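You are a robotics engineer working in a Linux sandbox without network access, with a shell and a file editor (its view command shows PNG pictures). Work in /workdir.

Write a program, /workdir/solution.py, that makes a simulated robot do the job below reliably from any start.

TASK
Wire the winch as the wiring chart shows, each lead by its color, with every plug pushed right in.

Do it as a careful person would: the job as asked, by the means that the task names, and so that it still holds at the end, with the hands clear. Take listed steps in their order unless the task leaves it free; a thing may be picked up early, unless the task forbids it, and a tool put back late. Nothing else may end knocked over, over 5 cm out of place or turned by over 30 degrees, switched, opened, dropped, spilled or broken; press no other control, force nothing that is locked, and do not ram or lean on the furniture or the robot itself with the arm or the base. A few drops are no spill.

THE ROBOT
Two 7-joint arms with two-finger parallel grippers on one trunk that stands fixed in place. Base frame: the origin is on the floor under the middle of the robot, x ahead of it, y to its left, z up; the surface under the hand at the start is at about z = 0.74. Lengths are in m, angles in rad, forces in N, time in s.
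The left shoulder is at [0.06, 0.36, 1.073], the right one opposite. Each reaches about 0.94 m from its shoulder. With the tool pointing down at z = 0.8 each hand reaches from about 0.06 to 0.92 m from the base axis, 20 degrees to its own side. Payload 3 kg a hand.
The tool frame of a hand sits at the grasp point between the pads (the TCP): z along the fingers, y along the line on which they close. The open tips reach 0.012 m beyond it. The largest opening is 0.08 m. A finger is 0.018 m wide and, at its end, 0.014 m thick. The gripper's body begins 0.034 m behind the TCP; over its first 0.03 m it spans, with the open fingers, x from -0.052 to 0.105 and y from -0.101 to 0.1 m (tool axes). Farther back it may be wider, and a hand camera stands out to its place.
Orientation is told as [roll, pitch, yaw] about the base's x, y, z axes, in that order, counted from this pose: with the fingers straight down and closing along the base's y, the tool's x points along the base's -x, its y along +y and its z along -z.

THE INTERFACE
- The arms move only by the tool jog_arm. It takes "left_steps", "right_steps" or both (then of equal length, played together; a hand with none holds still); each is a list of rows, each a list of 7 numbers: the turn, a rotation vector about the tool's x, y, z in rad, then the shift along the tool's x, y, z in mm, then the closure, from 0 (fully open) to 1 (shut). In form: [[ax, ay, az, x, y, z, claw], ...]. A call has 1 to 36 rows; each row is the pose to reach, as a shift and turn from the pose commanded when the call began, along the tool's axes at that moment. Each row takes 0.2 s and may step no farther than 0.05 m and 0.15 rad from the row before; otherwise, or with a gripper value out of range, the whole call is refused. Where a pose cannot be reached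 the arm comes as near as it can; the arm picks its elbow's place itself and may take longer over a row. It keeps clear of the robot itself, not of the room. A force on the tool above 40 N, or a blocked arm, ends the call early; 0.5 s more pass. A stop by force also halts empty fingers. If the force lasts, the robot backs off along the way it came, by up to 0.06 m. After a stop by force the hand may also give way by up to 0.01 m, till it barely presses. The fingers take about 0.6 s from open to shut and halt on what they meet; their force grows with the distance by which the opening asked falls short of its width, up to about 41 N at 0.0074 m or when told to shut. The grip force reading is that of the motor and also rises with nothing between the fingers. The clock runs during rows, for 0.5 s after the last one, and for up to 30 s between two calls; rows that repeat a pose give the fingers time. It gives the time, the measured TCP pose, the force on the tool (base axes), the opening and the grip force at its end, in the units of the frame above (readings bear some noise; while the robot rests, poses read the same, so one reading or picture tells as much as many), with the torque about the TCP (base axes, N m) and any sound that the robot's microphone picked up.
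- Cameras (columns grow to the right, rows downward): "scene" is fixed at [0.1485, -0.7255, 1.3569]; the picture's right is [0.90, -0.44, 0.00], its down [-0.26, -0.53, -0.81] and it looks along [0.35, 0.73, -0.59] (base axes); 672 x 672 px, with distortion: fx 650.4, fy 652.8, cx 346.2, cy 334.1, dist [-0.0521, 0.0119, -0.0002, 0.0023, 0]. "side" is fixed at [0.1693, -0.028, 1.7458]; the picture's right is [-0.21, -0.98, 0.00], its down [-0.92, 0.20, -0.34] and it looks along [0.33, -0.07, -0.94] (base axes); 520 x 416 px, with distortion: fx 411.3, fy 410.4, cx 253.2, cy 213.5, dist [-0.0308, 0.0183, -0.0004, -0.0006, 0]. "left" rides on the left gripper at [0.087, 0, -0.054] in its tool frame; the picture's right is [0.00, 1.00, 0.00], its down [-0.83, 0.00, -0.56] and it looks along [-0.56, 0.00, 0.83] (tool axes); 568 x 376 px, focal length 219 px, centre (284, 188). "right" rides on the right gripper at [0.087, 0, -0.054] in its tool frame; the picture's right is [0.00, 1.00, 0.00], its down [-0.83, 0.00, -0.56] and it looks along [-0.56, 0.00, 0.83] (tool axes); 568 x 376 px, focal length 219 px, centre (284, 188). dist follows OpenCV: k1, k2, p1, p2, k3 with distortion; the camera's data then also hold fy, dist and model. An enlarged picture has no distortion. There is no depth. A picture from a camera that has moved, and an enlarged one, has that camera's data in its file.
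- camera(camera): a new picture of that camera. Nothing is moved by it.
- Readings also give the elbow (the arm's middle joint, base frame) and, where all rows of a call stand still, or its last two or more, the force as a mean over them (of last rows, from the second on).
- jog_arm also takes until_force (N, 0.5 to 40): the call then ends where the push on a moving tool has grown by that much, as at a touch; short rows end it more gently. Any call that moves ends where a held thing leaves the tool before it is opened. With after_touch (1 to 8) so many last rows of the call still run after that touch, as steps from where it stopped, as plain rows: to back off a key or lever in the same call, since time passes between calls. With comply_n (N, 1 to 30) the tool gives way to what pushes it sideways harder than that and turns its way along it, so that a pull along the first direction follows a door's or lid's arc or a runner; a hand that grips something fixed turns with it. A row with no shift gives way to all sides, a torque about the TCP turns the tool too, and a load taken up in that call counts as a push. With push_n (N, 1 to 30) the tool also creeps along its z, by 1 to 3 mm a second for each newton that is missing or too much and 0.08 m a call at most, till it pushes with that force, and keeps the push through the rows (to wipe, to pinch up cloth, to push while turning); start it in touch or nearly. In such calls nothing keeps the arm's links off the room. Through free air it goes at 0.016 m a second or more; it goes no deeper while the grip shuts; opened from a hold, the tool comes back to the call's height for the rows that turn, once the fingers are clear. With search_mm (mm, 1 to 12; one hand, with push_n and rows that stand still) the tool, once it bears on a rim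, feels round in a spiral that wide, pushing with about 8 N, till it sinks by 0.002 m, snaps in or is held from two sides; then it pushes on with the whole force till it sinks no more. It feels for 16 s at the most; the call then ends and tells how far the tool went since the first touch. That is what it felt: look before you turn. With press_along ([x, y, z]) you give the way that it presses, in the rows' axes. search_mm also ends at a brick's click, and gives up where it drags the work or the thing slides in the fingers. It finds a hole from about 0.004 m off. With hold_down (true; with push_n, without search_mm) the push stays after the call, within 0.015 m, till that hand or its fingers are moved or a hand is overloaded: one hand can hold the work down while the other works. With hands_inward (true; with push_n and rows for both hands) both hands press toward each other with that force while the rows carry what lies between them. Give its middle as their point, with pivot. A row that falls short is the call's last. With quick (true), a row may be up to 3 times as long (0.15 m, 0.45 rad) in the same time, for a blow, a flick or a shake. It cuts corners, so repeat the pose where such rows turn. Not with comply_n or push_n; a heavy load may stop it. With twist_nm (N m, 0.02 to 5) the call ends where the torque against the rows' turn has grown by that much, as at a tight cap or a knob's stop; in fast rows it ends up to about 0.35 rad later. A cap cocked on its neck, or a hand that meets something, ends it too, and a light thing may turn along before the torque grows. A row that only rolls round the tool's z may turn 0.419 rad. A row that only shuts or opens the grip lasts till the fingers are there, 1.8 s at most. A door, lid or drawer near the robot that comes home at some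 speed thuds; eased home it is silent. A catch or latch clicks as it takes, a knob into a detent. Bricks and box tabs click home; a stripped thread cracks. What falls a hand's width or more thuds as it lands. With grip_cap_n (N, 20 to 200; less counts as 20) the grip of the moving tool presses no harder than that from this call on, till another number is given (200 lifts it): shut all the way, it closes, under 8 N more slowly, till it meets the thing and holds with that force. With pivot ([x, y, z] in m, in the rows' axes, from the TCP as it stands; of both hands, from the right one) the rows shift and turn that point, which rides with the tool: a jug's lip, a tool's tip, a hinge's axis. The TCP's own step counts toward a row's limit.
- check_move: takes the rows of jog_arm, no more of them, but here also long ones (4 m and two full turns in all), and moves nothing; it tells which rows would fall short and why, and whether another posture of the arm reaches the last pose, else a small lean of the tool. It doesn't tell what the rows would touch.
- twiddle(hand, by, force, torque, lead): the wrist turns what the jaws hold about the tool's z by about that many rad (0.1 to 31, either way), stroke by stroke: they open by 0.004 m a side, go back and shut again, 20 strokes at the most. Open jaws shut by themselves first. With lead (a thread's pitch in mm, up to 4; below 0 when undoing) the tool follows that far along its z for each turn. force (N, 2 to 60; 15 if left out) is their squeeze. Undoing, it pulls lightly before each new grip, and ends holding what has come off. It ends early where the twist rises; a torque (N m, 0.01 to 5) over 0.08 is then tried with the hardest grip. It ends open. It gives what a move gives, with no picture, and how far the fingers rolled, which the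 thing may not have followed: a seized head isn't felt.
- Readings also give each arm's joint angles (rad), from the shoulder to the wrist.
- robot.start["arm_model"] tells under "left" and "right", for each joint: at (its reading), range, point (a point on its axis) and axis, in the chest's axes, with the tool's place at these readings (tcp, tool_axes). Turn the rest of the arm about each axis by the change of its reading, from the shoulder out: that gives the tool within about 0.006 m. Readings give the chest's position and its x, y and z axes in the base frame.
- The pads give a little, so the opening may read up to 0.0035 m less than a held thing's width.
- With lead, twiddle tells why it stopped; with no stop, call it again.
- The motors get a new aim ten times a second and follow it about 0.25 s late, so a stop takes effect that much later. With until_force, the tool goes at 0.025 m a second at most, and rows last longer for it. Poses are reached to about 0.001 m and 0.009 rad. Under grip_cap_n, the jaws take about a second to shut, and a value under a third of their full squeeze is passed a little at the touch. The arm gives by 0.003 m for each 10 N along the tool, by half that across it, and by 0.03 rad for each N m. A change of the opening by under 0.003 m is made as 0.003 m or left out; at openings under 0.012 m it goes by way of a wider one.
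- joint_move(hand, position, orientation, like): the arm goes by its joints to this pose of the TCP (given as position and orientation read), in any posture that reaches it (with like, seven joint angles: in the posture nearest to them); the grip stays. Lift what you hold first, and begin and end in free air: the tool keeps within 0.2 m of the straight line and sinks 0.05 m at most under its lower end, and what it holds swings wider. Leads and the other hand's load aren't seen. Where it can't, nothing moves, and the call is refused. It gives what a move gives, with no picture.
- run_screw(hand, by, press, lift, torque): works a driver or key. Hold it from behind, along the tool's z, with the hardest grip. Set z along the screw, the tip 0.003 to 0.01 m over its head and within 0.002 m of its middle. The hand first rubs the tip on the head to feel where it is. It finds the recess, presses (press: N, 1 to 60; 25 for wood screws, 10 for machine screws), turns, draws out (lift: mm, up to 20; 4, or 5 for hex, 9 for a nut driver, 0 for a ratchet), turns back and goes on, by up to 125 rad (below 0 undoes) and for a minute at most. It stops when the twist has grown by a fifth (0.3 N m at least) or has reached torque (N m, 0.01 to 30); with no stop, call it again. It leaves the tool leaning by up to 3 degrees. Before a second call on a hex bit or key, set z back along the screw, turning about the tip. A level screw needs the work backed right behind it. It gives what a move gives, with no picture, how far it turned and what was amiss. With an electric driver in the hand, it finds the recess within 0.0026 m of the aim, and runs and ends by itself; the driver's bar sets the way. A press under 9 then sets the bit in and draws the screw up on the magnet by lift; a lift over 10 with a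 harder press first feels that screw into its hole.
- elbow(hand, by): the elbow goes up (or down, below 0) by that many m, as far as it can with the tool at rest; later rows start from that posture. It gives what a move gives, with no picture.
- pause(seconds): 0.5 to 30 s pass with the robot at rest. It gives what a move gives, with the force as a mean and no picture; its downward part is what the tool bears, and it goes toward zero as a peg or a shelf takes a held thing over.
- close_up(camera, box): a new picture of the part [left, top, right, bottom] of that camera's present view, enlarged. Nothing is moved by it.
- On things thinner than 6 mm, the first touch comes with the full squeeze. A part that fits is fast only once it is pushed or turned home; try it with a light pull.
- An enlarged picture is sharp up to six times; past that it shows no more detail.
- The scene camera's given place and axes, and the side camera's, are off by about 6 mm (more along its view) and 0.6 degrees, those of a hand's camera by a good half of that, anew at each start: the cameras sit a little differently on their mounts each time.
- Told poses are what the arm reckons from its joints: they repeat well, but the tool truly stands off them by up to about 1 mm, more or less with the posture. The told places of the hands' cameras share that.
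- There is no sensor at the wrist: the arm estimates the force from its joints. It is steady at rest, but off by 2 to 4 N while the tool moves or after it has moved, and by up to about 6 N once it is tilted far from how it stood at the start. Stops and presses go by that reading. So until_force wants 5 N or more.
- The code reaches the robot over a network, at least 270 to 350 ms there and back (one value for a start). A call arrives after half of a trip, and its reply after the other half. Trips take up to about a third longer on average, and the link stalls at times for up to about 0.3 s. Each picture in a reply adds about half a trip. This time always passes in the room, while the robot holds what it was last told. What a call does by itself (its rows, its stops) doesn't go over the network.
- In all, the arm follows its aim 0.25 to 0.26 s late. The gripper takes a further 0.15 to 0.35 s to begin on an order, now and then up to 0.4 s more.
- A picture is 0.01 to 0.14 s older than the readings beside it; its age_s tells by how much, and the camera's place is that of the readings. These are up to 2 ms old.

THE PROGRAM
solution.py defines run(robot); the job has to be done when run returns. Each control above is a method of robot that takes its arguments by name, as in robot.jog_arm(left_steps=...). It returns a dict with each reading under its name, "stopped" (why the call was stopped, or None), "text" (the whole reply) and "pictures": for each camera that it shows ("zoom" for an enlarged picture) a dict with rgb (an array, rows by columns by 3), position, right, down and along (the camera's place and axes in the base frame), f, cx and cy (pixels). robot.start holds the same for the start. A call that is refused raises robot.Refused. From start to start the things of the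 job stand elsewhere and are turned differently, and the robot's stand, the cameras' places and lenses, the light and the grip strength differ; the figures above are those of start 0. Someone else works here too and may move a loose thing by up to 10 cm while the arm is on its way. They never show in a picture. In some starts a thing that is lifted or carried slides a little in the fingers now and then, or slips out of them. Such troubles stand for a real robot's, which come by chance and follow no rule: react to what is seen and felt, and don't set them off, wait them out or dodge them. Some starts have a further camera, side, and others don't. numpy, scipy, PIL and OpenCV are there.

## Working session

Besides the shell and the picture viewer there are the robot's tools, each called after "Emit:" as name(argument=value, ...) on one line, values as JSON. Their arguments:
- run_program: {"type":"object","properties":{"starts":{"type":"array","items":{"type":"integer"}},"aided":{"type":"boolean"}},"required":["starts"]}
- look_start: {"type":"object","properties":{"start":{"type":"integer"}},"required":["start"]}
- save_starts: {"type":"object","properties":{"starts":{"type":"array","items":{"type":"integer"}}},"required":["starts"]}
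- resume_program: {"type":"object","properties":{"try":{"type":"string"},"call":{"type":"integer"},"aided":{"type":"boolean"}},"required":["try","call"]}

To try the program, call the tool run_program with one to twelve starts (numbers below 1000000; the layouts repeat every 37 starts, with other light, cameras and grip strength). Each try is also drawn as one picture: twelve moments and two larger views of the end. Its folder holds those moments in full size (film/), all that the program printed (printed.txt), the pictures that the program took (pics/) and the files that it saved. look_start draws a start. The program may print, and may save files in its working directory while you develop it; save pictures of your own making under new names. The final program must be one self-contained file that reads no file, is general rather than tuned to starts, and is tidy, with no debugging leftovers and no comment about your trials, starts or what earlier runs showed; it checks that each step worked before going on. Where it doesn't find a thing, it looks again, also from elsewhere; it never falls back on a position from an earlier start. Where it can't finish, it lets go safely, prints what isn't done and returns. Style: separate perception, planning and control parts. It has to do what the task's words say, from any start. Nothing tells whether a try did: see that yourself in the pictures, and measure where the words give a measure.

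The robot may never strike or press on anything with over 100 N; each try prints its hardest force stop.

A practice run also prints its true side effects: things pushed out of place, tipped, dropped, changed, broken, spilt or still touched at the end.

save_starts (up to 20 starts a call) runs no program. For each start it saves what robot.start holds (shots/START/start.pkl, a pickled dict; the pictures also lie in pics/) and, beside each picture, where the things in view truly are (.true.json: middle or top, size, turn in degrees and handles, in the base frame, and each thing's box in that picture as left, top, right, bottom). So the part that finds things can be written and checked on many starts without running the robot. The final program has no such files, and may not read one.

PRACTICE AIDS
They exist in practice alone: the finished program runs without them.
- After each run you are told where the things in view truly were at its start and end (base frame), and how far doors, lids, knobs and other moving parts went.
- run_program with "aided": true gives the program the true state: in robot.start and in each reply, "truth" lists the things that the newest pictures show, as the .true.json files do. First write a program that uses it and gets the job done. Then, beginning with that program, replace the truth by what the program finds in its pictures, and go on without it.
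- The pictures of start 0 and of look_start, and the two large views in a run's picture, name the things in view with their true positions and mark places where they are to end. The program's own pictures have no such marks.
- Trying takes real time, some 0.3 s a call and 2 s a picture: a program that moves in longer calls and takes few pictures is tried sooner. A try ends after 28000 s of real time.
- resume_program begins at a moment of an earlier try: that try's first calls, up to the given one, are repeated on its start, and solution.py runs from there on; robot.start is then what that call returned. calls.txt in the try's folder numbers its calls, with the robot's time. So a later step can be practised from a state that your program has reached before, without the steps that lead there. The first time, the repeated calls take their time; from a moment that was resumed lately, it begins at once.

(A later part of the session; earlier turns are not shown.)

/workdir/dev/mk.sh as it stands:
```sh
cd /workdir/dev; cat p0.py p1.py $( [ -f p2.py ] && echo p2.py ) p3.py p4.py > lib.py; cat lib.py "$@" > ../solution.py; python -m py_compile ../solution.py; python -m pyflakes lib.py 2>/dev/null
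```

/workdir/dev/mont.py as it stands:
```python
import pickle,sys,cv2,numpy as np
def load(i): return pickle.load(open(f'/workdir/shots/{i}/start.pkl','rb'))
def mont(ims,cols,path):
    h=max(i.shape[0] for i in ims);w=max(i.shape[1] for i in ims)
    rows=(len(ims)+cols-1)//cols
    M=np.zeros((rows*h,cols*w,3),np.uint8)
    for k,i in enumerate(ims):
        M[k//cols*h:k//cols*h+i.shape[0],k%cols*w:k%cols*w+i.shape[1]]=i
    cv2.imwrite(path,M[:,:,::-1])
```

```bash
cd /workdir/dev; cat p4.py; cat stub.py; cat hook.py; cat dv.py
```

```text
# ---------------------------------------------------------------------------------------------
# Control
# ---------------------------------------------------------------------------------------------

FULL_OPENING = 0.08
HOLDING = (0.0115, 0.016)   # openings that a barrel between the fingers gives
TOUCH_FORCE = 6
PUSH_FORCE = 30
HOME = 0.002                # a plug is home with its collar no farther than this from the socket
ATTEMPTS = 7


class Mishap(Exception):
    """A step did not work out."""


class Arm:
    """One arm with its gripper and camera. Rows count from the commanded pose, so that is kept as the aim."""

    def __init__(self, robot, hand):
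        self.robot, self.hand, self.reply = robot, hand, robot.start
        self.kinematics = Kinematics(robot.start, hand)
        self.aim, self.closure, self.mount = self.pose, 0.0, np.zeros(6)
        self.first_view = View(robot.start["pictures"][hand], hand, self.pose, self.opening)

    @property
    def pose(self):
        turn = Rotation.from_euler("xyz", self.reply[f"{self.hand}_orientation"])
        return Pose(np.array(self.reply[f"{self.hand}_position"]), turn.as_matrix() @ FINGERS_DOWN)

    @property
    def opening(self):
        return self.reply[f"{self.hand}_width"]

    def call(self, control, **arguments):
        try:
            return control(**arguments)
        except self.robot.Refused as refusal:
            raise Mishap(f"a call was refused: {refusal}") from refusal

    def jog(self, *goals, opening=None, step=0.04, rest=0, **guard):
        """Straight moves through the goals. With a guard it tells whether the call was stopped early."""
        if opening is not None:
            self.closure = float(np.clip(1 - opening / FULL_OPENING, 0, 1))
        poses = [self.aim]
        for goal in goals or [self.aim]:
            poses += poses[-1].path_to(goal, step, 0.12)
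        rows = [[*Rotation.from_matrix(self.aim.axes.T @ pose.axes).as_rotvec().tolist(),
                 *(1000 * (pose.position - self.aim.position) @ self.aim.axes).tolist(), self.closure]
                for pose in poses[1:] + poses[-1:] * rest]
        self.reply = self.call(self.robot.jog_arm, **{f"{self.hand}_steps": rows}, **guard)
        stopped = self.reply["stopped"]
        self.aim = replace(poses[-1], position=self.pose.position) if stopped or "push_n" in guard else poses[-1]
        if not guard and (stopped or np.linalg.norm(self.pose.position - self.aim.position) > 0.006):
            raise Mishap(f"the {self.hand} hand fell short: {stopped or 'out of reach'}")
        return bool(stopped)

    def travel(self, goal, step=0.45, turn=1.2):
        """A long move by the joints, in parts short enough to stay near the straight line."""
        poses = self.pose.path_to(goal, step, turn)
        for pose in poses:
            joints = self.kinematics.posture(pose)
            if joints is None:
                if pose is poses[-1]:
                    raise Mishap(f"a pose is out of the {self.hand} hand's reach")
                continue
            orientation = Rotation.from_matrix(pose.axes @ FINGERS_DOWN).as_euler("xyz")
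            self.reply = self.call(self.robot.joint_move, hand=self.hand, position=pose.position.tolist(),
                                   orientation=orientation.tolist(), like=joints.tolist())
            self.aim = self.pose if self.reply["stopped"] else pose
            if self.reply["stopped"]:
                raise Mishap(f"the {self.hand} hand was stopped: {self.reply['stopped']}")

    def look(self, points=None):
        """A picture from the hand's camera, enlarged round the points if there are any."""
        if points is None:
            picture = self.call(self.robot.camera, camera=self.hand)["pictures"][self.hand]
        else:
            first, now = self.first_view, self.pose
            pixels = first.project(first.tool.position + (points - now.position) @ now.axes @ first.tool.axes.T)
            size = np.array(first.rgb.shape[1::-1])
            box = np.r_[np.clip(pixels.min(axis=0) - 4, 0, size - 40), np.clip(pixels.max(axis=0) + 4, 40, size)]
            picture = self.call(self.robot.close_up, camera=self.hand, box=box.astype(int).tolist())["pictures"]["zoom"]
        view = View(picture, self.hand, self.pose, self.opening)
        view.remount(self.mount)
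        return view

    def holds_plug(self):
        return self.closure == 1 and HOLDING[0] < self.opening < HOLDING[1]

    def press(self, way):
        """Presses the held plug along this way, feeling for the hole. Tells whether a snap was heard."""
        self.jog(rest=4, push_n=PUSH_FORCE, press_along=(way @ self.aim.axes).tolist(), search_mm=6)
        return "snap" in self.reply["text"]


def around(point, *half_sizes):
    """The corners of a box round a point."""
    return point + np.stack(np.meshgrid(*[(-half, half) for half in half_sizes]), axis=-1).reshape(-1, 3)


class Job:
    def __init__(self, robot):
        self.arms = {hand: Arm(robot, hand) for hand in ("left", "right")}
        self.active = None
        self.row = self.wiring = None
        self.places = {}      # colour: where along the row its leftmost loose plug was last seen
        self.home = set()     # the sockets whose plugs are in

    def use(self, hand):
        """Gives the table to one hand, or to none; the other waits at its side."""
        if self.active not in (None, hand):
            arm = self.arms[self.active]
            side = arm.kinematics.side
            arm.travel(Pose(np.array([0.45, 0.6 * side, 1.05]), attitude(0.3 * side, LEANS[0])), step=0.6)
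        self.active = hand
        return self.arms.get(hand)

    def go_to(self, pose):
        """Brings an empty hand to the pose, the one at work if it reaches it."""
        for hand in sorted(self.arms, key=lambda hand: hand != self.active):
            if self.arms[hand].kinematics.reaches(pose):
                arm = self.use(hand)
                arm.travel(pose)
                return arm
        raise Mishap("a pose is out of both hands' reach")

    def survey(self):
        """Finds the sockets, calibrates both cameras on them and reads the chart."""
        for ahead, aside in ((0.48, 0.0), (0.48, 0.12), (0.48, -0.12), (0.56, 0.05), (0.42, -0.05)):
            views = []
            for arm in self.arms.values():
                across = aside + 0.28 * arm.kinematics.side
                arm.jog(Pose(np.array([ahead, across, 1.02]), attitude(0, 0.3, camera_ahead=False)))
                views += [arm.look(around(np.array([ahead + 0.24, across + half, SOCKET_Z]), 0.1, 0.16, 0.012))
                          for half in (-0.15, 0.15)]
            row = find_row(views)
            if row:
                break
        else:
            raise Mishap("the sockets were not all found")

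        def stand(depth, along, height):
            point = row.point(depth, along - 0.6 * row.origin[1], height)
            return point + max(0.0, 0.45 - point[0]) * row.inward

        def half_row(side):
            return around(row.point(0, 0.11 * side, SOCKET_Z), 0.02, 0.2, 0.02)

        for arm in self.arms.values():
            side = arm.kinematics.side
            arm.jog(Pose(stand(-0.16, 0.34 * side, 0.96), attitude(row.heading - 0.5 * side, 0.15, camera_ahead=False)))
            views.append(arm.look(half_row(side)))
        for hand in ("right", "left"):
            arm = self.use(hand)
            side = arm.kinematics.side
            arm.travel(Pose(stand(-0.2, 0.09 * side, 0.9), attitude(row.heading, 1.1)), turn=np.inf)
            views.append(arm.look(half_row(side)))
            arm.travel(Pose(stand(-0.24, 0.04 * side, 1.0), attitude(row.heading, 1.4)))
            views.append(arm.look(around(row.point(0.1, 0, 0.93), 0.1, 0.25, 0.12)))
            self.wiring = self.wiring or read_chart(views[-1], row)
        self.row, mounts = adjust_row(views, row)
        for hand, arm in self.arms.items():
            arm.mount = mounts[hand]
        for depth, along in ((-0.15, 0.0), (-0.2, 0.1), (-0.2, -0.1)):
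            if not self.wiring:
                arm = self.go_to(Pose(stand(depth, along, 1.05), attitude(row.heading, 1.4)))
                self.wiring = read_chart(arm.look(around(row.point(0.2, 0, 0.95), 0.05, 0.22, 0.12)), self.row)
        if not self.wiring:
            raise Mishap("the chart could not be read")

    def seated_plugs(self):
        return [Plug(self.wiring[index], seated_centre(self.row, index), self.row.heading) for index in self.home]

    def find(self, colour):
        """Looks for a lead where it was last seen, then all over the table.

        Gives the view, the loose plugs in it, and those of this colour from left to right.
        """
        sweep = [(depth, along) for depth in (-0.125, -0.24) for along in (0.2, 0.5, -0.2, -0.5)]
        for depth, along in [(-0.125, self.places[colour])] * (colour in self.places) + sweep:
            pose = Pose(self.row.point(depth, along, 0.97), attitude(self.row.heading, LEANS[0]))
            if not any(arm.kinematics.reaches(pose) for arm in self.arms.values()):
                continue
            view = self.go_to(pose).look()
            plugs = sorted(find_plugs(view, self.row, self.seated_plugs()), key=lambda plug: self.row.along(plug.centre))
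            self.places.update({plug.colour: self.row.along(plug.centre) for plug in plugs})
            wanted = [plug for plug in reversed(plugs) if plug.colour == colour]
            if wanted:
                return view, plugs, wanted
        raise Mishap(f"no loose {colour} plug was seen")

    def crosses_wiring(self, start, end):
        return any(end < self.row.places[index] < start - 0.05 for index in self.home)

    def take(self, overview, plugs, candidates, errand):
        """Measures the first candidate that a hand can take from close by, and lifts it."""
        def plan(hands, plug):
            others = [other for other in plugs if other is not candidate] + self.seated_plugs()
            return plan_transfer({hand: self.arms[hand].kinematics for hand in hands}, self.row, plug, others, errand)

        colour = candidates[0].colour
        for candidate in candidates:
            transfer = plan(self.arms, candidate)
            if transfer:
                break
        else:
            raise Mishap(f"no hand can take a {colour} plug")
        arm = self.use(transfer.hand)
        arm.travel(transfer.grasp.pose.shifted(HOVER * UP))
        plug = measure_plug(arm.look(around(candidate.centre, 0.055, 0.055, 0.008)), overview, candidate)
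        transfer = plug and plan([transfer.hand], plug)
        if not transfer:
            raise Mishap(f"the {colour} plug is not where it was")
        grasp = transfer.grasp
        arm.jog(grasp.pose.shifted(0.06 * UP), grasp.pose.shifted(0.02 * UP), opening=grasp.opening, rest=1)
        arm.jog(grasp.pose.shifted(-0.004 * UP), step=0.003, until_force=TOUCH_FORCE)
        if arm.pose.position[2] > grasp.pose.position[2] + 0.005:
            raise Mishap(f"something lies in the fingers' way to the {colour} plug")
        arm.jog(arm.aim.shifted(0.0005 * UP), opening=0)
        if not arm.holds_plug():
            raise Mishap(f"the fingers missed the {colour} plug")
        arm.jog(arm.aim.at_height(max(DRAG_Z, arm.aim.position[2] + 0.02)))
        return arm, transfer

    def carry(self, arm, way):
        for pose in way:
            if np.linalg.norm(pose.position - arm.pose.position) > 0.03 or pose is way[-1]:
                arm.travel(pose, step=0.25)
            if not arm.holds_plug():
                raise Mishap("the plug slipped out of the fingers")

    def let_go(self, arm):
        """Lays down what the hand holds, and lifts the open hand."""
        if arm.closure == 1 and arm.opening > 0.003 and arm.pose.position[2] > LYING_Z + 0.02:
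            arm.travel(arm.pose.shifted(min(0, -0.09 - self.row.depth(arm.pose.position)) * self.row.inward)
                       .at_height(DRAG_Z), step=0.25)
            arm.jog(arm.aim.at_height(LYING_Z + 0.003), step=0.005, until_force=TOUCH_FORCE)
        arm.jog(opening=max(arm.opening, 0.028), rest=1)
        arm.jog(arm.aim.at_height(max(arm.aim.position[2], LYING_Z + HOVER + 0.01)))

    def push_home(self, arm, grip, index):
        """Pushes the held plug into the socket in front of it and lets go of it, or else draws it back."""
        row = self.row
        for _ in range(2):
            snapped = arm.press(row.inward)
            collar = row.depth(arm.pose.position - row.sockets[index] + row.origin) + grip.back + COLLAR
            if snapped or collar > -0.008:
                break
            arm.jog(entry_pose(row, index, grip, 0.008))
        else:
            arm.jog(entry_pose(row, index, grip, 0.035))
            raise Mishap("the plug did not go in")
        arm.jog(opening=0.028, rest=1)
        arm.jog(arm.aim.shifted(0.035 * UP - 0.015 * row.inward), self.inspection_pose(index))

    def inspection_pose(self, index):
        return Pose(self.row.sockets[index] - 0.095 * self.row.inward + 0.07 * UP, attitude(self.row.heading, LEANS[0]))

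    def inspect(self, arm, index):
        """How far the socket's plug stands out from home, or None if the socket has none of its colour."""
        plug = Plug(self.wiring[index], seated_centre(self.row, index), self.row.heading)
        return seating_gap(arm.look(around(plug.at(-0.02), 0.04, 0.04, 0.008)), plug)

    def connect(self, index):
        """One try at a socket. It may end with the plug laid down for the other hand or for a better grip."""
        colour, row = self.wiring[index], self.row
        partner = next((other for other in self.home if self.wiring[other] == colour), None)
        if partner is not None:
            self.places[colour] = row.places[partner] - TRAIL
            errand = Errand(self.places[colour], index, tethered=True)
        seen = self.find(colour)
        if partner is None:
            hanging = self.crosses_wiring(self.places[colour], row.places[index])
            errand = Errand(row.places[index] - 0.07 * hanging, index, hanging)
        arm, transfer = self.take(*seen, errand)
        self.carry(arm, transfer.way)
        if not transfer.to_socket:
            self.places[colour] = row.along(arm.pose.position)
            self.let_go(arm)
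            return False
        self.places[colour] = row.places[index]
        expected = Plug(colour, arm.pose.position + transfer.grasp.grip.back * row.inward - transfer.grasp.grip.above * UP, row.heading)
        held = measure_held(arm.look(around(expected.centre, 0.042, 0.02, 0.008)), expected)
        if held is None:
            raise Mishap("the plug does not sit well in the fingers")
        offset = held.centre - arm.pose.position
        grip = Grip(transfer.grasp.grip.lean - held.pitch, offset @ held.axis, -offset @ np.cross(held.axis, row.left))
        arm.jog(entry_pose(row, index, grip, 0.008))
        self.push_home(arm, grip, index)
        gap = self.inspect(arm, index)
        if gap is None or gap > HOME:
            raise Mishap("the plug is not home")
        self.home.add(index)
        return True

    def shift(self, colour, place):
        """One try at getting a lead's left plug to a place along the row. Tells whether it lies there already."""
        overview, plugs, wanted = self.find(colour)
        start = self.places[colour]
        if abs(start - place) < 0.06:
            return True
        errand = Errand(place, hanging=self.crosses_wiring(start, place))
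        if place < start and not errand.hanging:
            wanted, errand = wanted[::-1], Errand(place - TRAIL)
        arm, transfer = self.take(overview, plugs, wanted, errand)
        self.carry(arm, transfer.way)
        self.places[colour] = self.row.along(arm.pose.position)
        self.let_go(arm)
        return False

    def persist(self, step, *arguments):
        """Repeats a step until it tells that it is finished, letting go after every mishap."""
        for _ in range(ATTEMPTS):
            try:
                if step(*arguments):
                    break
            except Mishap as mishap:
                print(f"Trying again: {mishap}.")
                self.let_go(self.arms[self.active])

    def work(self):
        self.survey()
        order = work_order(self.wiring)
        for colour in COLOURS:
            if colour not in self.places:
                self.find(colour)
        parked = parking_places(order, self.places, self.row)
        for colour, place in parked.items():
            self.persist(self.shift, colour, place)
        for colour, index in order:
            if parked.pop(colour, None) is not None:
                while parked:
                    self.persist(self.shift, parked.popitem()[0], waiting_place(self.row))
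            self.persist(self.connect, index)
        self.use(None)


def run(robot):
    job = Job(robot)
    try:
        job.work()
    except Mishap as mishap:
        print(f"Stopping: {mishap}.")
    print(sorted(job.home))


def true_plugs(view):
    out=[]
    for t in view.truth or []:
        if 'plug' in t['name']:
            h=wrap(np.radians(t['yaw']+90)); pitch=np.radians(90-t['tilt'])
            if abs(h)>2: h=wrap(h+np.pi); pitch=-pitch
            out.append(Plug(t['name'].split()[0],np.array(t['centre']),h,pitch))
    return out
def find_plugs(view,row,seated):
    return [p for p in true_plugs(view) if all(np.linalg.norm(p.centre-s.centre)>0.01 for s in seated)]
def measure_plug(view,overview,plug):
    c=[p for p in true_plugs(view) if p.colour==plug.colour and np.linalg.norm(p.centre-plug.centre)<0.03]
    return min(c,key=lambda p:np.linalg.norm(p.centre-plug.centre)) if c else None
def measure_held(view,plug):
    return plug
def seating_gap(view,plug):
    p=measure_plug(view,None,plug)
    return p and float((plug.centre-p.centre)@plug.axis)


# ===== development hook: logs calls, keeps pictures =====
import pickle as _pk, time as _tm, traceback as _tb
_LOG=open('log.txt','w'); _N=[0]; _TRUTH=[None]; _T0=_tm.time()
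np.set_printoptions(precision=4,suppress=True,linewidth=220)
def _log(*a):
    print(*a,file=_LOG); _LOG.flush()
_print=print
def print(*a,**k):
    if 'file' not in k: _log('PRINT',*a)
    _print(*a,**k)
_call=Arm.call
def _logged(self,control,**kw):
    _N[0]+=1; t=_tm.time()
    try: L=_call(self,control,**kw)
    except Mishap as m:
        _log(_N[0],'REFUSED',m); raise
    _TRUTH[0]=L.get('truth'); h=self.hand
    if 'camera' not in kw:
        ex=[l for l in L['text'].split('\n') if not l.startswith(('left_','right_','chest','t:','left joints','right joints'))]
        kind='jm' if 'like' in kw else 'jog%d'%len(kw[h+'_steps'])
        _log(_N[0],kind,h[0],'t',L['t'],L[h+'_position'],L[h+'_orientation'],'w',L[h+'_width'],'F',L[h+'_wrist_force'],'q',np.round(L[h+'_joint angles'],2).tolist(),'real %.0f'%(_tm.time()-t),[e[:90] for e in ex] or '')
    return L
Arm.call=_logged
_look=Arm.look
def _kept(self,points=None):
    import sys
    v=_look(self,points); v.truth=_TRUTH[0]; who=sys._getframe(1).f_code.co_name
    name=f'v{_N[0]:03d}_{who}'
    _pk.dump(dict(rgb=v.rgb.astype(np.uint8),position=v.told_position,right=v.told_axes[:,0],down=v.told_axes[:,1],along=v.told_axes[:,2],f=v.focal,cx=v.middle[0],cy=v.middle[1],hand=v.hand,tool=(v.tool.position,v.tool.axes),opening=v.opening,mount=self.mount,truth=v.truth,points=points,row=_JOB[0].row and (_JOB[0].row.sockets,_JOB[0].row.heading),home=sorted(_JOB[0].home)),open(name+'.pkl','wb'))
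    _log(_N[0],'look',name,'f=%.0f'%v.focal); return v
Arm.look=_kept
def _short(x):
    if isinstance(x,Plug): return f'<{x.colour} {np.round(x.centre,4).tolist()} h={np.degrees(x.heading):.1f} p={np.degrees(x.pitch):.1f} s={x.score:.2f}>'
    if isinstance(x,Transfer): return f'<T {x.hand} sock={x.to_socket} open={x.grasp.opening:.3f} lean={x.grasp.grip.lean} head={np.degrees(np.arctan2(x.grasp.pose.axes[0,1],-x.grasp.pose.axes[1,1])):.0f} way={[np.round(p.position,2).tolist() for p in x.way]}>'
    if isinstance(x,Row): return f'<Row {x.heading:.4f} {x.sockets.mean(0)} {np.round(x.sockets[:,1],4).tolist()}>'
    if isinstance(x,(list,tuple)): return '['+', '.join(_short(a) for a in x)+']'
    return str(x)
def _trace(name):
    f=globals()[name]
    def g(*a,**k):
        t=_tm.time(); r=f(*a,**k)
        tr=''
        if name in('measure_plug','measure_held','seating_gap') and getattr(a[0],'truth',None):
            col=[x for x in a if isinstance(x,Plug)][0].colour
            tr=' TRUE '+str([(q['centre'],q['yaw']+90,q['tilt']) for q in a[0].truth if q['name']==col+' bullet plug'])
        _log('   ',name,'%.1fs'%(_tm.time()-t),_short(r),tr); return r
    globals()[name]=g
for _n in('find_row','adjust_row','read_chart','find_plugs','measure_plug','measure_held','seating_gap','plan_transfer','parking_places'):
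    if _n in globals(): _trace(_n)
_JOB=[None]; _init=Job.__init__
def _init2(self,robot):
    _JOB[0]=self; _init(self,robot)
Job.__init__=_init2
_run=run
def run(robot):
    try: _run(robot)
    except Exception:
        _log(_tb.format_exc()); raise
    _log('real total %.0f'%(_tm.time()-_T0))
from lib import *
import pickle,glob,time,os
from mont import mont
np.set_printoptions(precision=4,suppress=True,linewidth=220)
def loadv(path):
    p=pickle.load(open(path,'rb'));v=View(p,p['hand'],Pose(*p['tool']),p['opening']);v.remount(p['mount']);v.truth=p['truth'];v.points=p['points']
    v.row=p['row'] and Row(*p['row']);v.home=p['home'];v.name=path.split('runs/')[-1][:-4];return v
def views(pat): return [loadv(f) for f in sorted(glob.glob('/workdir/runs/'+pat+'.pkl'))]
def img(v): return np.ascontiguousarray(v.rgb.astype(np.uint8))
def label(im,t): cv2.putText(im,t,(4,14),cv2.FONT_HERSHEY_SIMPLEX,0.45,(255,0,255),1,cv2.LINE_AA); return im
```

Emit:
run_program(starts=[0,1], aided=true)

```text
start 0: the program crashed; ended at 29 s after 19 calls; force stops 0; side effects: none; picture: runs/009_start0/film.png
truly, at the start (base frame, m): green winch lead middle [0.416, -0.048, 0.743]; green bullet plug middle [0.536, -0.038, 0.747], turned -101.0 degrees; green bullet plug middle [0.524, -0.101, 0.747], turned -101.0 degrees; red winch lead middle [0.411, -0.377, 0.744]; red bullet plug middle [0.509, -0.308, 0.747], turned -70.0 degrees; red bullet plug middle [0.53, -0.368, 0.747], turned -70.0 degrees; black winch lead middle [0.429, -0.222, 0.744]; black bullet plug middle [0.54, -0.177, 0.747], turned -83.0 degrees; black bullet plug middle [0.547, -0.241, 0.747], turned -83.0 degrees; yellow winch lead middle [0.417, 0.24, 0.744]; yellow bullet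 plug middle [0.529, 0.282, 0.747], turned -85.0 degrees; yellow bullet plug middle [0.534, 0.218, 0.747], turned -85.0 degrees; blue winch lead middle [0.435, 0.089, 0.744]; blue bullet plug middle [0.527, 0.165, 0.747], turned -66.0 degrees; blue bullet plug middle [0.553, 0.106, 0.747], turned -66.0 degrees
truly, at the end (base frame, m): green winch lead middle [0.416, -0.048, 0.743]; green bullet plug middle [0.536, -0.038, 0.747], turned -101.0 degrees; green bullet plug middle [0.524, -0.101, 0.747], turned -101.0 degrees; red winch lead middle [0.411, -0.377, 0.744]; red bullet plug middle [0.509, -0.308, 0.747], turned -70.0 degrees; red bullet plug middle [0.53, -0.368, 0.747], turned -70.0 degrees; black winch lead middle [0.429, -0.222, 0.744]; black bullet plug middle [0.54, -0.177, 0.747], turned -83.0 degrees; black bullet plug middle [0.547, -0.241, 0.747], turned -83.0 degrees; yellow winch lead middle [0.417, 0.24, 0.744]; yellow bullet plug middle [0.529, 0.282, 0.747], turned -85.0 degrees; yellow bullet plug middle [0.534, 0.218, 0.747], turned -85.0 degrees; blue winch lead middle [0.435, 0.089, 0.744]; blue bullet plug middle [0.527, 0.165, 0.747], turned -66.0 degrees; blue bullet plug middle [0.553, 0.106, 0.747], turned -66.0 degrees
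Traceback (most recent call last):
  File "solution.py", line 924, in run
    try: _run(robot)
         ~~~~^^^^^^^
  File "solution.py", line 843, in run
    job.work()
    ~~~~~~~~^^
  File "solution.py", line 828, in work
    self.find(colour)
    ~~~~~~~~~^^^^^^^^
  File "solution.py", line 682, in find
    for depth, along in [(-0.125, self.places[colour])] * (colour in self.places) + sweep:
                                  ~~~~~~~~~~~^^^^^^^^
KeyError: 'red'

start 1: the program crashed; ended at 34 s after 20 calls; force stops 0; side effects: none; picture: runs/009_start1/film.png
truly, at the start (base frame, m): green winch lead middle [0.567, 0.093, 0.743]; green bullet plug middle [0.678, 0.138, 0.747], turned -83.0 degrees; green bullet plug middle [0.685, 0.074, 0.747], turned -83.0 degrees; red winch lead middle [0.604, -0.134, 0.746]; red bullet plug middle [0.717, -0.11, 0.748], turned -93.0 degrees; red bullet plug middle [0.72, -0.146, 0.747], turned -81.0 degrees; black winch lead middle [0.597, -0.063, 0.746]; black bullet plug middle [0.701, 0.003, 0.747], turned -71.0 degrees; black bullet plug middle [0.711, -0.057, 0.748], turned -69.0 degrees; yellow winch lead middle [0.617, 0.472, 0.744]; yellow bullet plug middle [0.72, 0.534, 0.747], turned -74.0 degrees; yellow bullet plug middle [0.737, 0.472, 0.747], turned -74.0 degrees; blue winch lead middle [0.516, 0.295, 0.744]; blue bullet plug middle [0.636, 0.294, 0.747], turned -106.0 degrees; blue bullet plug middle [0.618, 0.233, 0.747], turned -106.0 degrees
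truly, at the end (base frame, m): green winch lead middle [0.567, 0.093, 0.743]; green bullet plug middle [0.678, 0.138, 0.747], turned -83.0 degrees; green bullet plug middle [0.685, 0.074, 0.747], turned -83.0 degrees; red winch lead middle [0.604, -0.134, 0.746]; red bullet plug middle [0.717, -0.11, 0.748], turned -93.0 degrees; red bullet plug middle [0.72, -0.146, 0.747], turned -81.0 degrees; black winch lead middle [0.597, -0.063, 0.746]; black bullet plug middle [0.701, 0.003, 0.747], turned -71.0 degrees; black bullet plug middle [0.711, -0.057, 0.748], turned -69.0 degrees; yellow winch lead middle [0.617, 0.472, 0.744]; yellow bullet plug middle [0.72, 0.534, 0.747], turned -74.0 degrees; yellow bullet plug middle [0.737, 0.472, 0.747], turned -74.0 degrees; blue winch lead middle [0.516, 0.295, 0.744]; blue bullet plug middle [0.636, 0.294, 0.747], turned -106.0 degrees; blue bullet plug middle [0.618, 0.233, 0.747], turned -106.0 degrees
Traceback (most recent call last):
  File "solution.py", line 924, in run
    try: _run(robot)
         ~~~~^^^^^^^
  File "solution.py", line 843, in run
    job.work()
    ~~~~~~~~^^
  File "solution.py", line 828, in work
    self.find(colour)
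    ~~~~~~~~~^^^^^^^^
  File "solution.py", line 682, in find
    for depth, along in [(-0.125, self.places[colour])] * (colour in self.places) + sweep:
                                  ~~~~~~~~~~~^^^^^^^^
KeyError: 'red'
```

```bash
cd /workdir/dev; python - <<'E'
s=open('p4.py').read()
s=s.replace("""        for depth, along in [(-0.125, self.places[colour])] * (colour in self.places) + sweep:
""","""        known = [(-0.125, self.places[colour])] if colour in self.places else []
        for depth, along in known + sweep:
""")
open('p4.py','w').write(s)
E
sh mk.sh stub.py hook.py; cut -c1-260 ../runs/009_start0/log.txt | head -40
```

```text
1 jog5 l t 1.7 [0.4797, 0.2796, 1.0194] [-0.005, -0.302, -0.004] w 0.0799 F [-0.8, -2.4, 0.7] q [0.23, -0.42, -0.04, 2.74, -0.14, 0.52, 0.3] real 2 
2 look v002_survey f=587
3 look v003_survey f=581
4 jog3 r t 4.2 [0.4798, -0.2801, 1.0208] [0.002, -0.302, -0.005] w 0.0799 F [-1.2, 1.6, 1.2] q [0.07, -0.43, 0.13, 2.74, -0.01, 0.52, 0.22] real 2 
5 look v005_survey f=590
6 look v006_survey f=587
    find_row 1.5s <Row -0.0007 [ 0.6428 -0.0191  0.782 ] [0.2922, 0.189, 0.1322, 0.0344, -0.0109, -0.053, -0.0983, -0.1425, -0.2415, -0.2929]> 
7 jog5 l t 8.5 [0.4831, 0.3323, 0.9596] [-0.002, -0.155, -0.499] w 0.0799 F [-2.0, 0.4, -0.4] q [0.37, -0.26, -0.33, 2.71, -0.03, 0.54, -0.44] real 4 
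8 look v008_survey f=616
9 jog5 r t 10.8 [0.4821, -0.3478, 0.96] [0.007, -0.15, 0.501] w 0.0799 F [-1.1, 1.2, 1.5] q [0.18, -0.25, -0.17, 2.71, 0.06, 0.55, -0.54] real 2 
10 look v010_survey f=598
11 jm r t 15.6 [0.45, -0.0969, 0.9005] [-0.003, 1.098, 3.135] w 0.0799 F [1.9, 1.1, -1.5] q [-0.8, 0.71, 1.48, 2.74, -2.33, 1.35, -0.78] real 5 
12 look v012_survey f=365
13 jm r t 17.8 [0.4503, -0.0477, 1.0001] [0.0, 1.396, 3.142] w 0.0799 F [0.2, 2.3, -1.0] q [-0.73, 1.0, 1.62, 2.74, -2.51, 1.82, -1.0] real 3 
14 look v014_survey f=233
    read_chart 0.2s [green, red, black, green, black, red, blue, yellow, yellow, blue] 
15 jm r t 22.5 [0.4499, -0.5999, 1.0497] [0.002, 0.499, 2.843] w 0.0799 F [0.6, 1.5, 0.7] q [-2.54, 1.04, 1.96, 2.63, -1.25, 0.84, -2.6] real 5 
16 jm l t 26.8 [0.4502, 0.0823, 0.9004] [0.002, 1.1, -3.138] w 0.0799 F [-0.5, -3.1, 1.3] q [-0.77, 0.92, 1.46, 2.73, -2.4, 1.5, -0.89] real 6 
17 look v017_survey f=363
18 jm l t 28.7 [0.45, 0.0319, 1.0008] [0.003, 1.396, -3.137] w 0.0799 F [2.3, -1.9, 0.2] q [-0.66, 1.0, 1.61, 2.7, -2.48, 1.83, -0.99] real 1 
19 look v019_survey f=244
    adjust_row 1.9s [<Row -0.0006 [ 0.6401 -0.0153  0.783 ] [0.2949, 0.193, 0.1371, 0.0402, -0.0047, -0.0497, -0.0947, -0.1396, -0.2387, -0.2907]>, {'left': array([ 0.0008, -0.    ,  0.0012,  0.0031,  0.004 ,  0.0007]), 'right': array([ 0.0007, -0.0011, -0.003
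Traceback (most recent call last):
  File "solution.py", line 924, in run
    try: _run(robot)
         ~~~~^^^^^^^
  File "solution.py", line 843, in run
    job.work()
    ~~~~~~~~^^
  File "solution.py", line 828, in work
    self.find(colour)
    ~~~~~~~~~^^^^^^^^
  File "solution.py", line 682, in find
    for depth, along in [(-0.125, self.places[colour])] * (colour in self.places) + sweep:
                                  ~~~~~~~~~~~^^^^^^^^
KeyError: 'red'
```

Emit:
run_program(starts=[0,1], aided=true)

```text
start 0: the program ran to its end; ended at 506 s after 282 calls; force stops 1, the hardest at 40 N; side effects: none; picture: runs/010_start0/film.png
truly, at the start (base frame, m): green winch lead middle [0.416, -0.048, 0.743]; green bullet plug middle [0.536, -0.038, 0.747], turned -101.0 degrees; green bullet plug middle [0.524, -0.101, 0.747], turned -101.0 degrees; red winch lead middle [0.411, -0.377, 0.744]; red bullet plug middle [0.509, -0.308, 0.747], turned -70.0 degrees; red bullet plug middle [0.53, -0.368, 0.747], turned -70.0 degrees; black winch lead middle [0.429, -0.222, 0.744]; black bullet plug middle [0.54, -0.177, 0.747], turned -83.0 degrees; black bullet plug middle [0.547, -0.241, 0.747], turned -83.0 degrees; yellow winch lead middle [0.417, 0.24, 0.744]; yellow bullet plug middle [0.529, 0.282, 0.747], turned -85.0 degrees; yellow bullet plug middle [0.534, 0.218, 0.747], turned -85.0 degrees; blue winch lead middle [0.435, 0.089, 0.744]; blue bullet plug middle [0.527, 0.165, 0.747], turned -66.0 degrees; blue bullet plug middle [0.553, 0.106, 0.747], turned -66.0 degrees
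truly, at the end (base frame, m): green winch lead middle [0.545, 0.171, 0.764]; green bullet plug middle [0.634, 0.295, 0.782], turned -90.0 degrees; green bullet plug middle [0.634, 0.04, 0.782], turned -90.0 degrees; red winch lead middle [0.545, 0.078, 0.763]; red bullet plug middle [0.634, -0.05, 0.782], turned -91.0 degrees; red bullet plug middle [0.634, 0.193, 0.782], turned -90.0 degrees; black winch lead middle [0.555, 0.088, 0.771]; black bullet plug middle [0.634, -0.005, 0.782], turned -91.0 degrees; black bullet plug middle [0.634, 0.137, 0.782], turned -90.0 degrees; yellow winch lead middle [0.522, -0.186, 0.763]; yellow bullet plug middle [0.634, -0.14, 0.782], turned -90.0 degrees; yellow bullet plug middle [0.634, -0.239, 0.782], turned -90.0 degrees; blue winch lead middle [0.54, -0.185, 0.772]; blue bullet plug middle [0.634, -0.291, 0.782], turned -91.0 degrees; blue bullet plug middle [0.634, -0.095, 0.782], turned -90.0 degrees
[0, 1, 2, 3, 4, 5, 6, 7, 8, 9]

start 1: the program ran to its end; ended at 538 s after 313 calls; force stops 0; side effects: none; picture: runs/010_start1/film.png
truly, at the start (base frame, m): green winch lead middle [0.567, 0.093, 0.743]; green bullet plug middle [0.678, 0.138, 0.747], turned -83.0 degrees; green bullet plug middle [0.685, 0.074, 0.747], turned -83.0 degrees; red winch lead middle [0.604, -0.134, 0.746]; red bullet plug middle [0.717, -0.11, 0.748], turned -93.0 degrees; red bullet plug middle [0.72, -0.146, 0.747], turned -81.0 degrees; black winch lead middle [0.597, -0.063, 0.746]; black bullet plug middle [0.701, 0.003, 0.747], turned -71.0 degrees; black bullet plug middle [0.711, -0.057, 0.748], turned -69.0 degrees; yellow winch lead middle [0.617, 0.472, 0.744]; yellow bullet plug middle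 [0.72, 0.534, 0.747], turned -74.0 degrees; yellow bullet plug middle [0.737, 0.472, 0.747], turned -74.0 degrees; blue winch lead middle [0.516, 0.295, 0.744]; blue bullet plug middle [0.636, 0.294, 0.747], turned -106.0 degrees; blue bullet plug middle [0.618, 0.233, 0.747], turned -106.0 degrees
truly, at the end (base frame, m): green winch lead middle [0.632, 0.475, 0.754]; green bullet plug middle [0.784, 0.495, 0.782], turned -90.0 degrees; green bullet plug middle [0.62, 0.325, 0.747], turned -171.0 degrees; red winch lead middle [0.684, 0.199, 0.76]; red bullet plug middle [0.765, 0.137, 0.747], turned -146.0 degrees; red bullet plug middle [0.784, 0.15, 0.782], turned -90.0 degrees; black winch lead middle [0.691, 0.264, 0.766]; black bullet plug middle [0.784, 0.195, 0.782], turned -91.0 degrees; black bullet plug middle [0.784, 0.337, 0.782], turned -89.0 degrees; yellow winch lead middle [0.673, 0.025, 0.764]; yellow bullet plug middle [0.784, 0.06, 0.782], turned -90.0 degrees; yellow bullet plug middle [0.784, -0.039, 0.782], turned -90.0 degrees; blue winch lead middle [0.687, 0.005, 0.771]; blue bullet plug middle [0.784, -0.091, 0.782], turned -91.0 degrees; blue bullet plug middle [0.784, 0.105, 0.782], turned -90.0 degrees
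Trying again: no hand can take a green plug.
Trying again: no hand can take a green plug.
Trying again: no hand can take a green plug.
Trying again: no hand can take a green plug.
Trying again: no hand can take a green plug.
Trying again: no hand can take a green plug.
Trying again: no hand can take a green plug.
Trying again: no hand can take a red plug.
Trying again: no hand can take a red plug.
Trying again: no hand can take a red plug.
Trying again: no hand can take a red plug.
Trying again: no hand can take a red plug.
Trying again: no hand can take a red plug.
Trying again: no hand can take a red plug.
Trying again: something lies in the fingers' way to the blue plug.
[0, 2, 4, 5, 6, 7, 8, 9]
```

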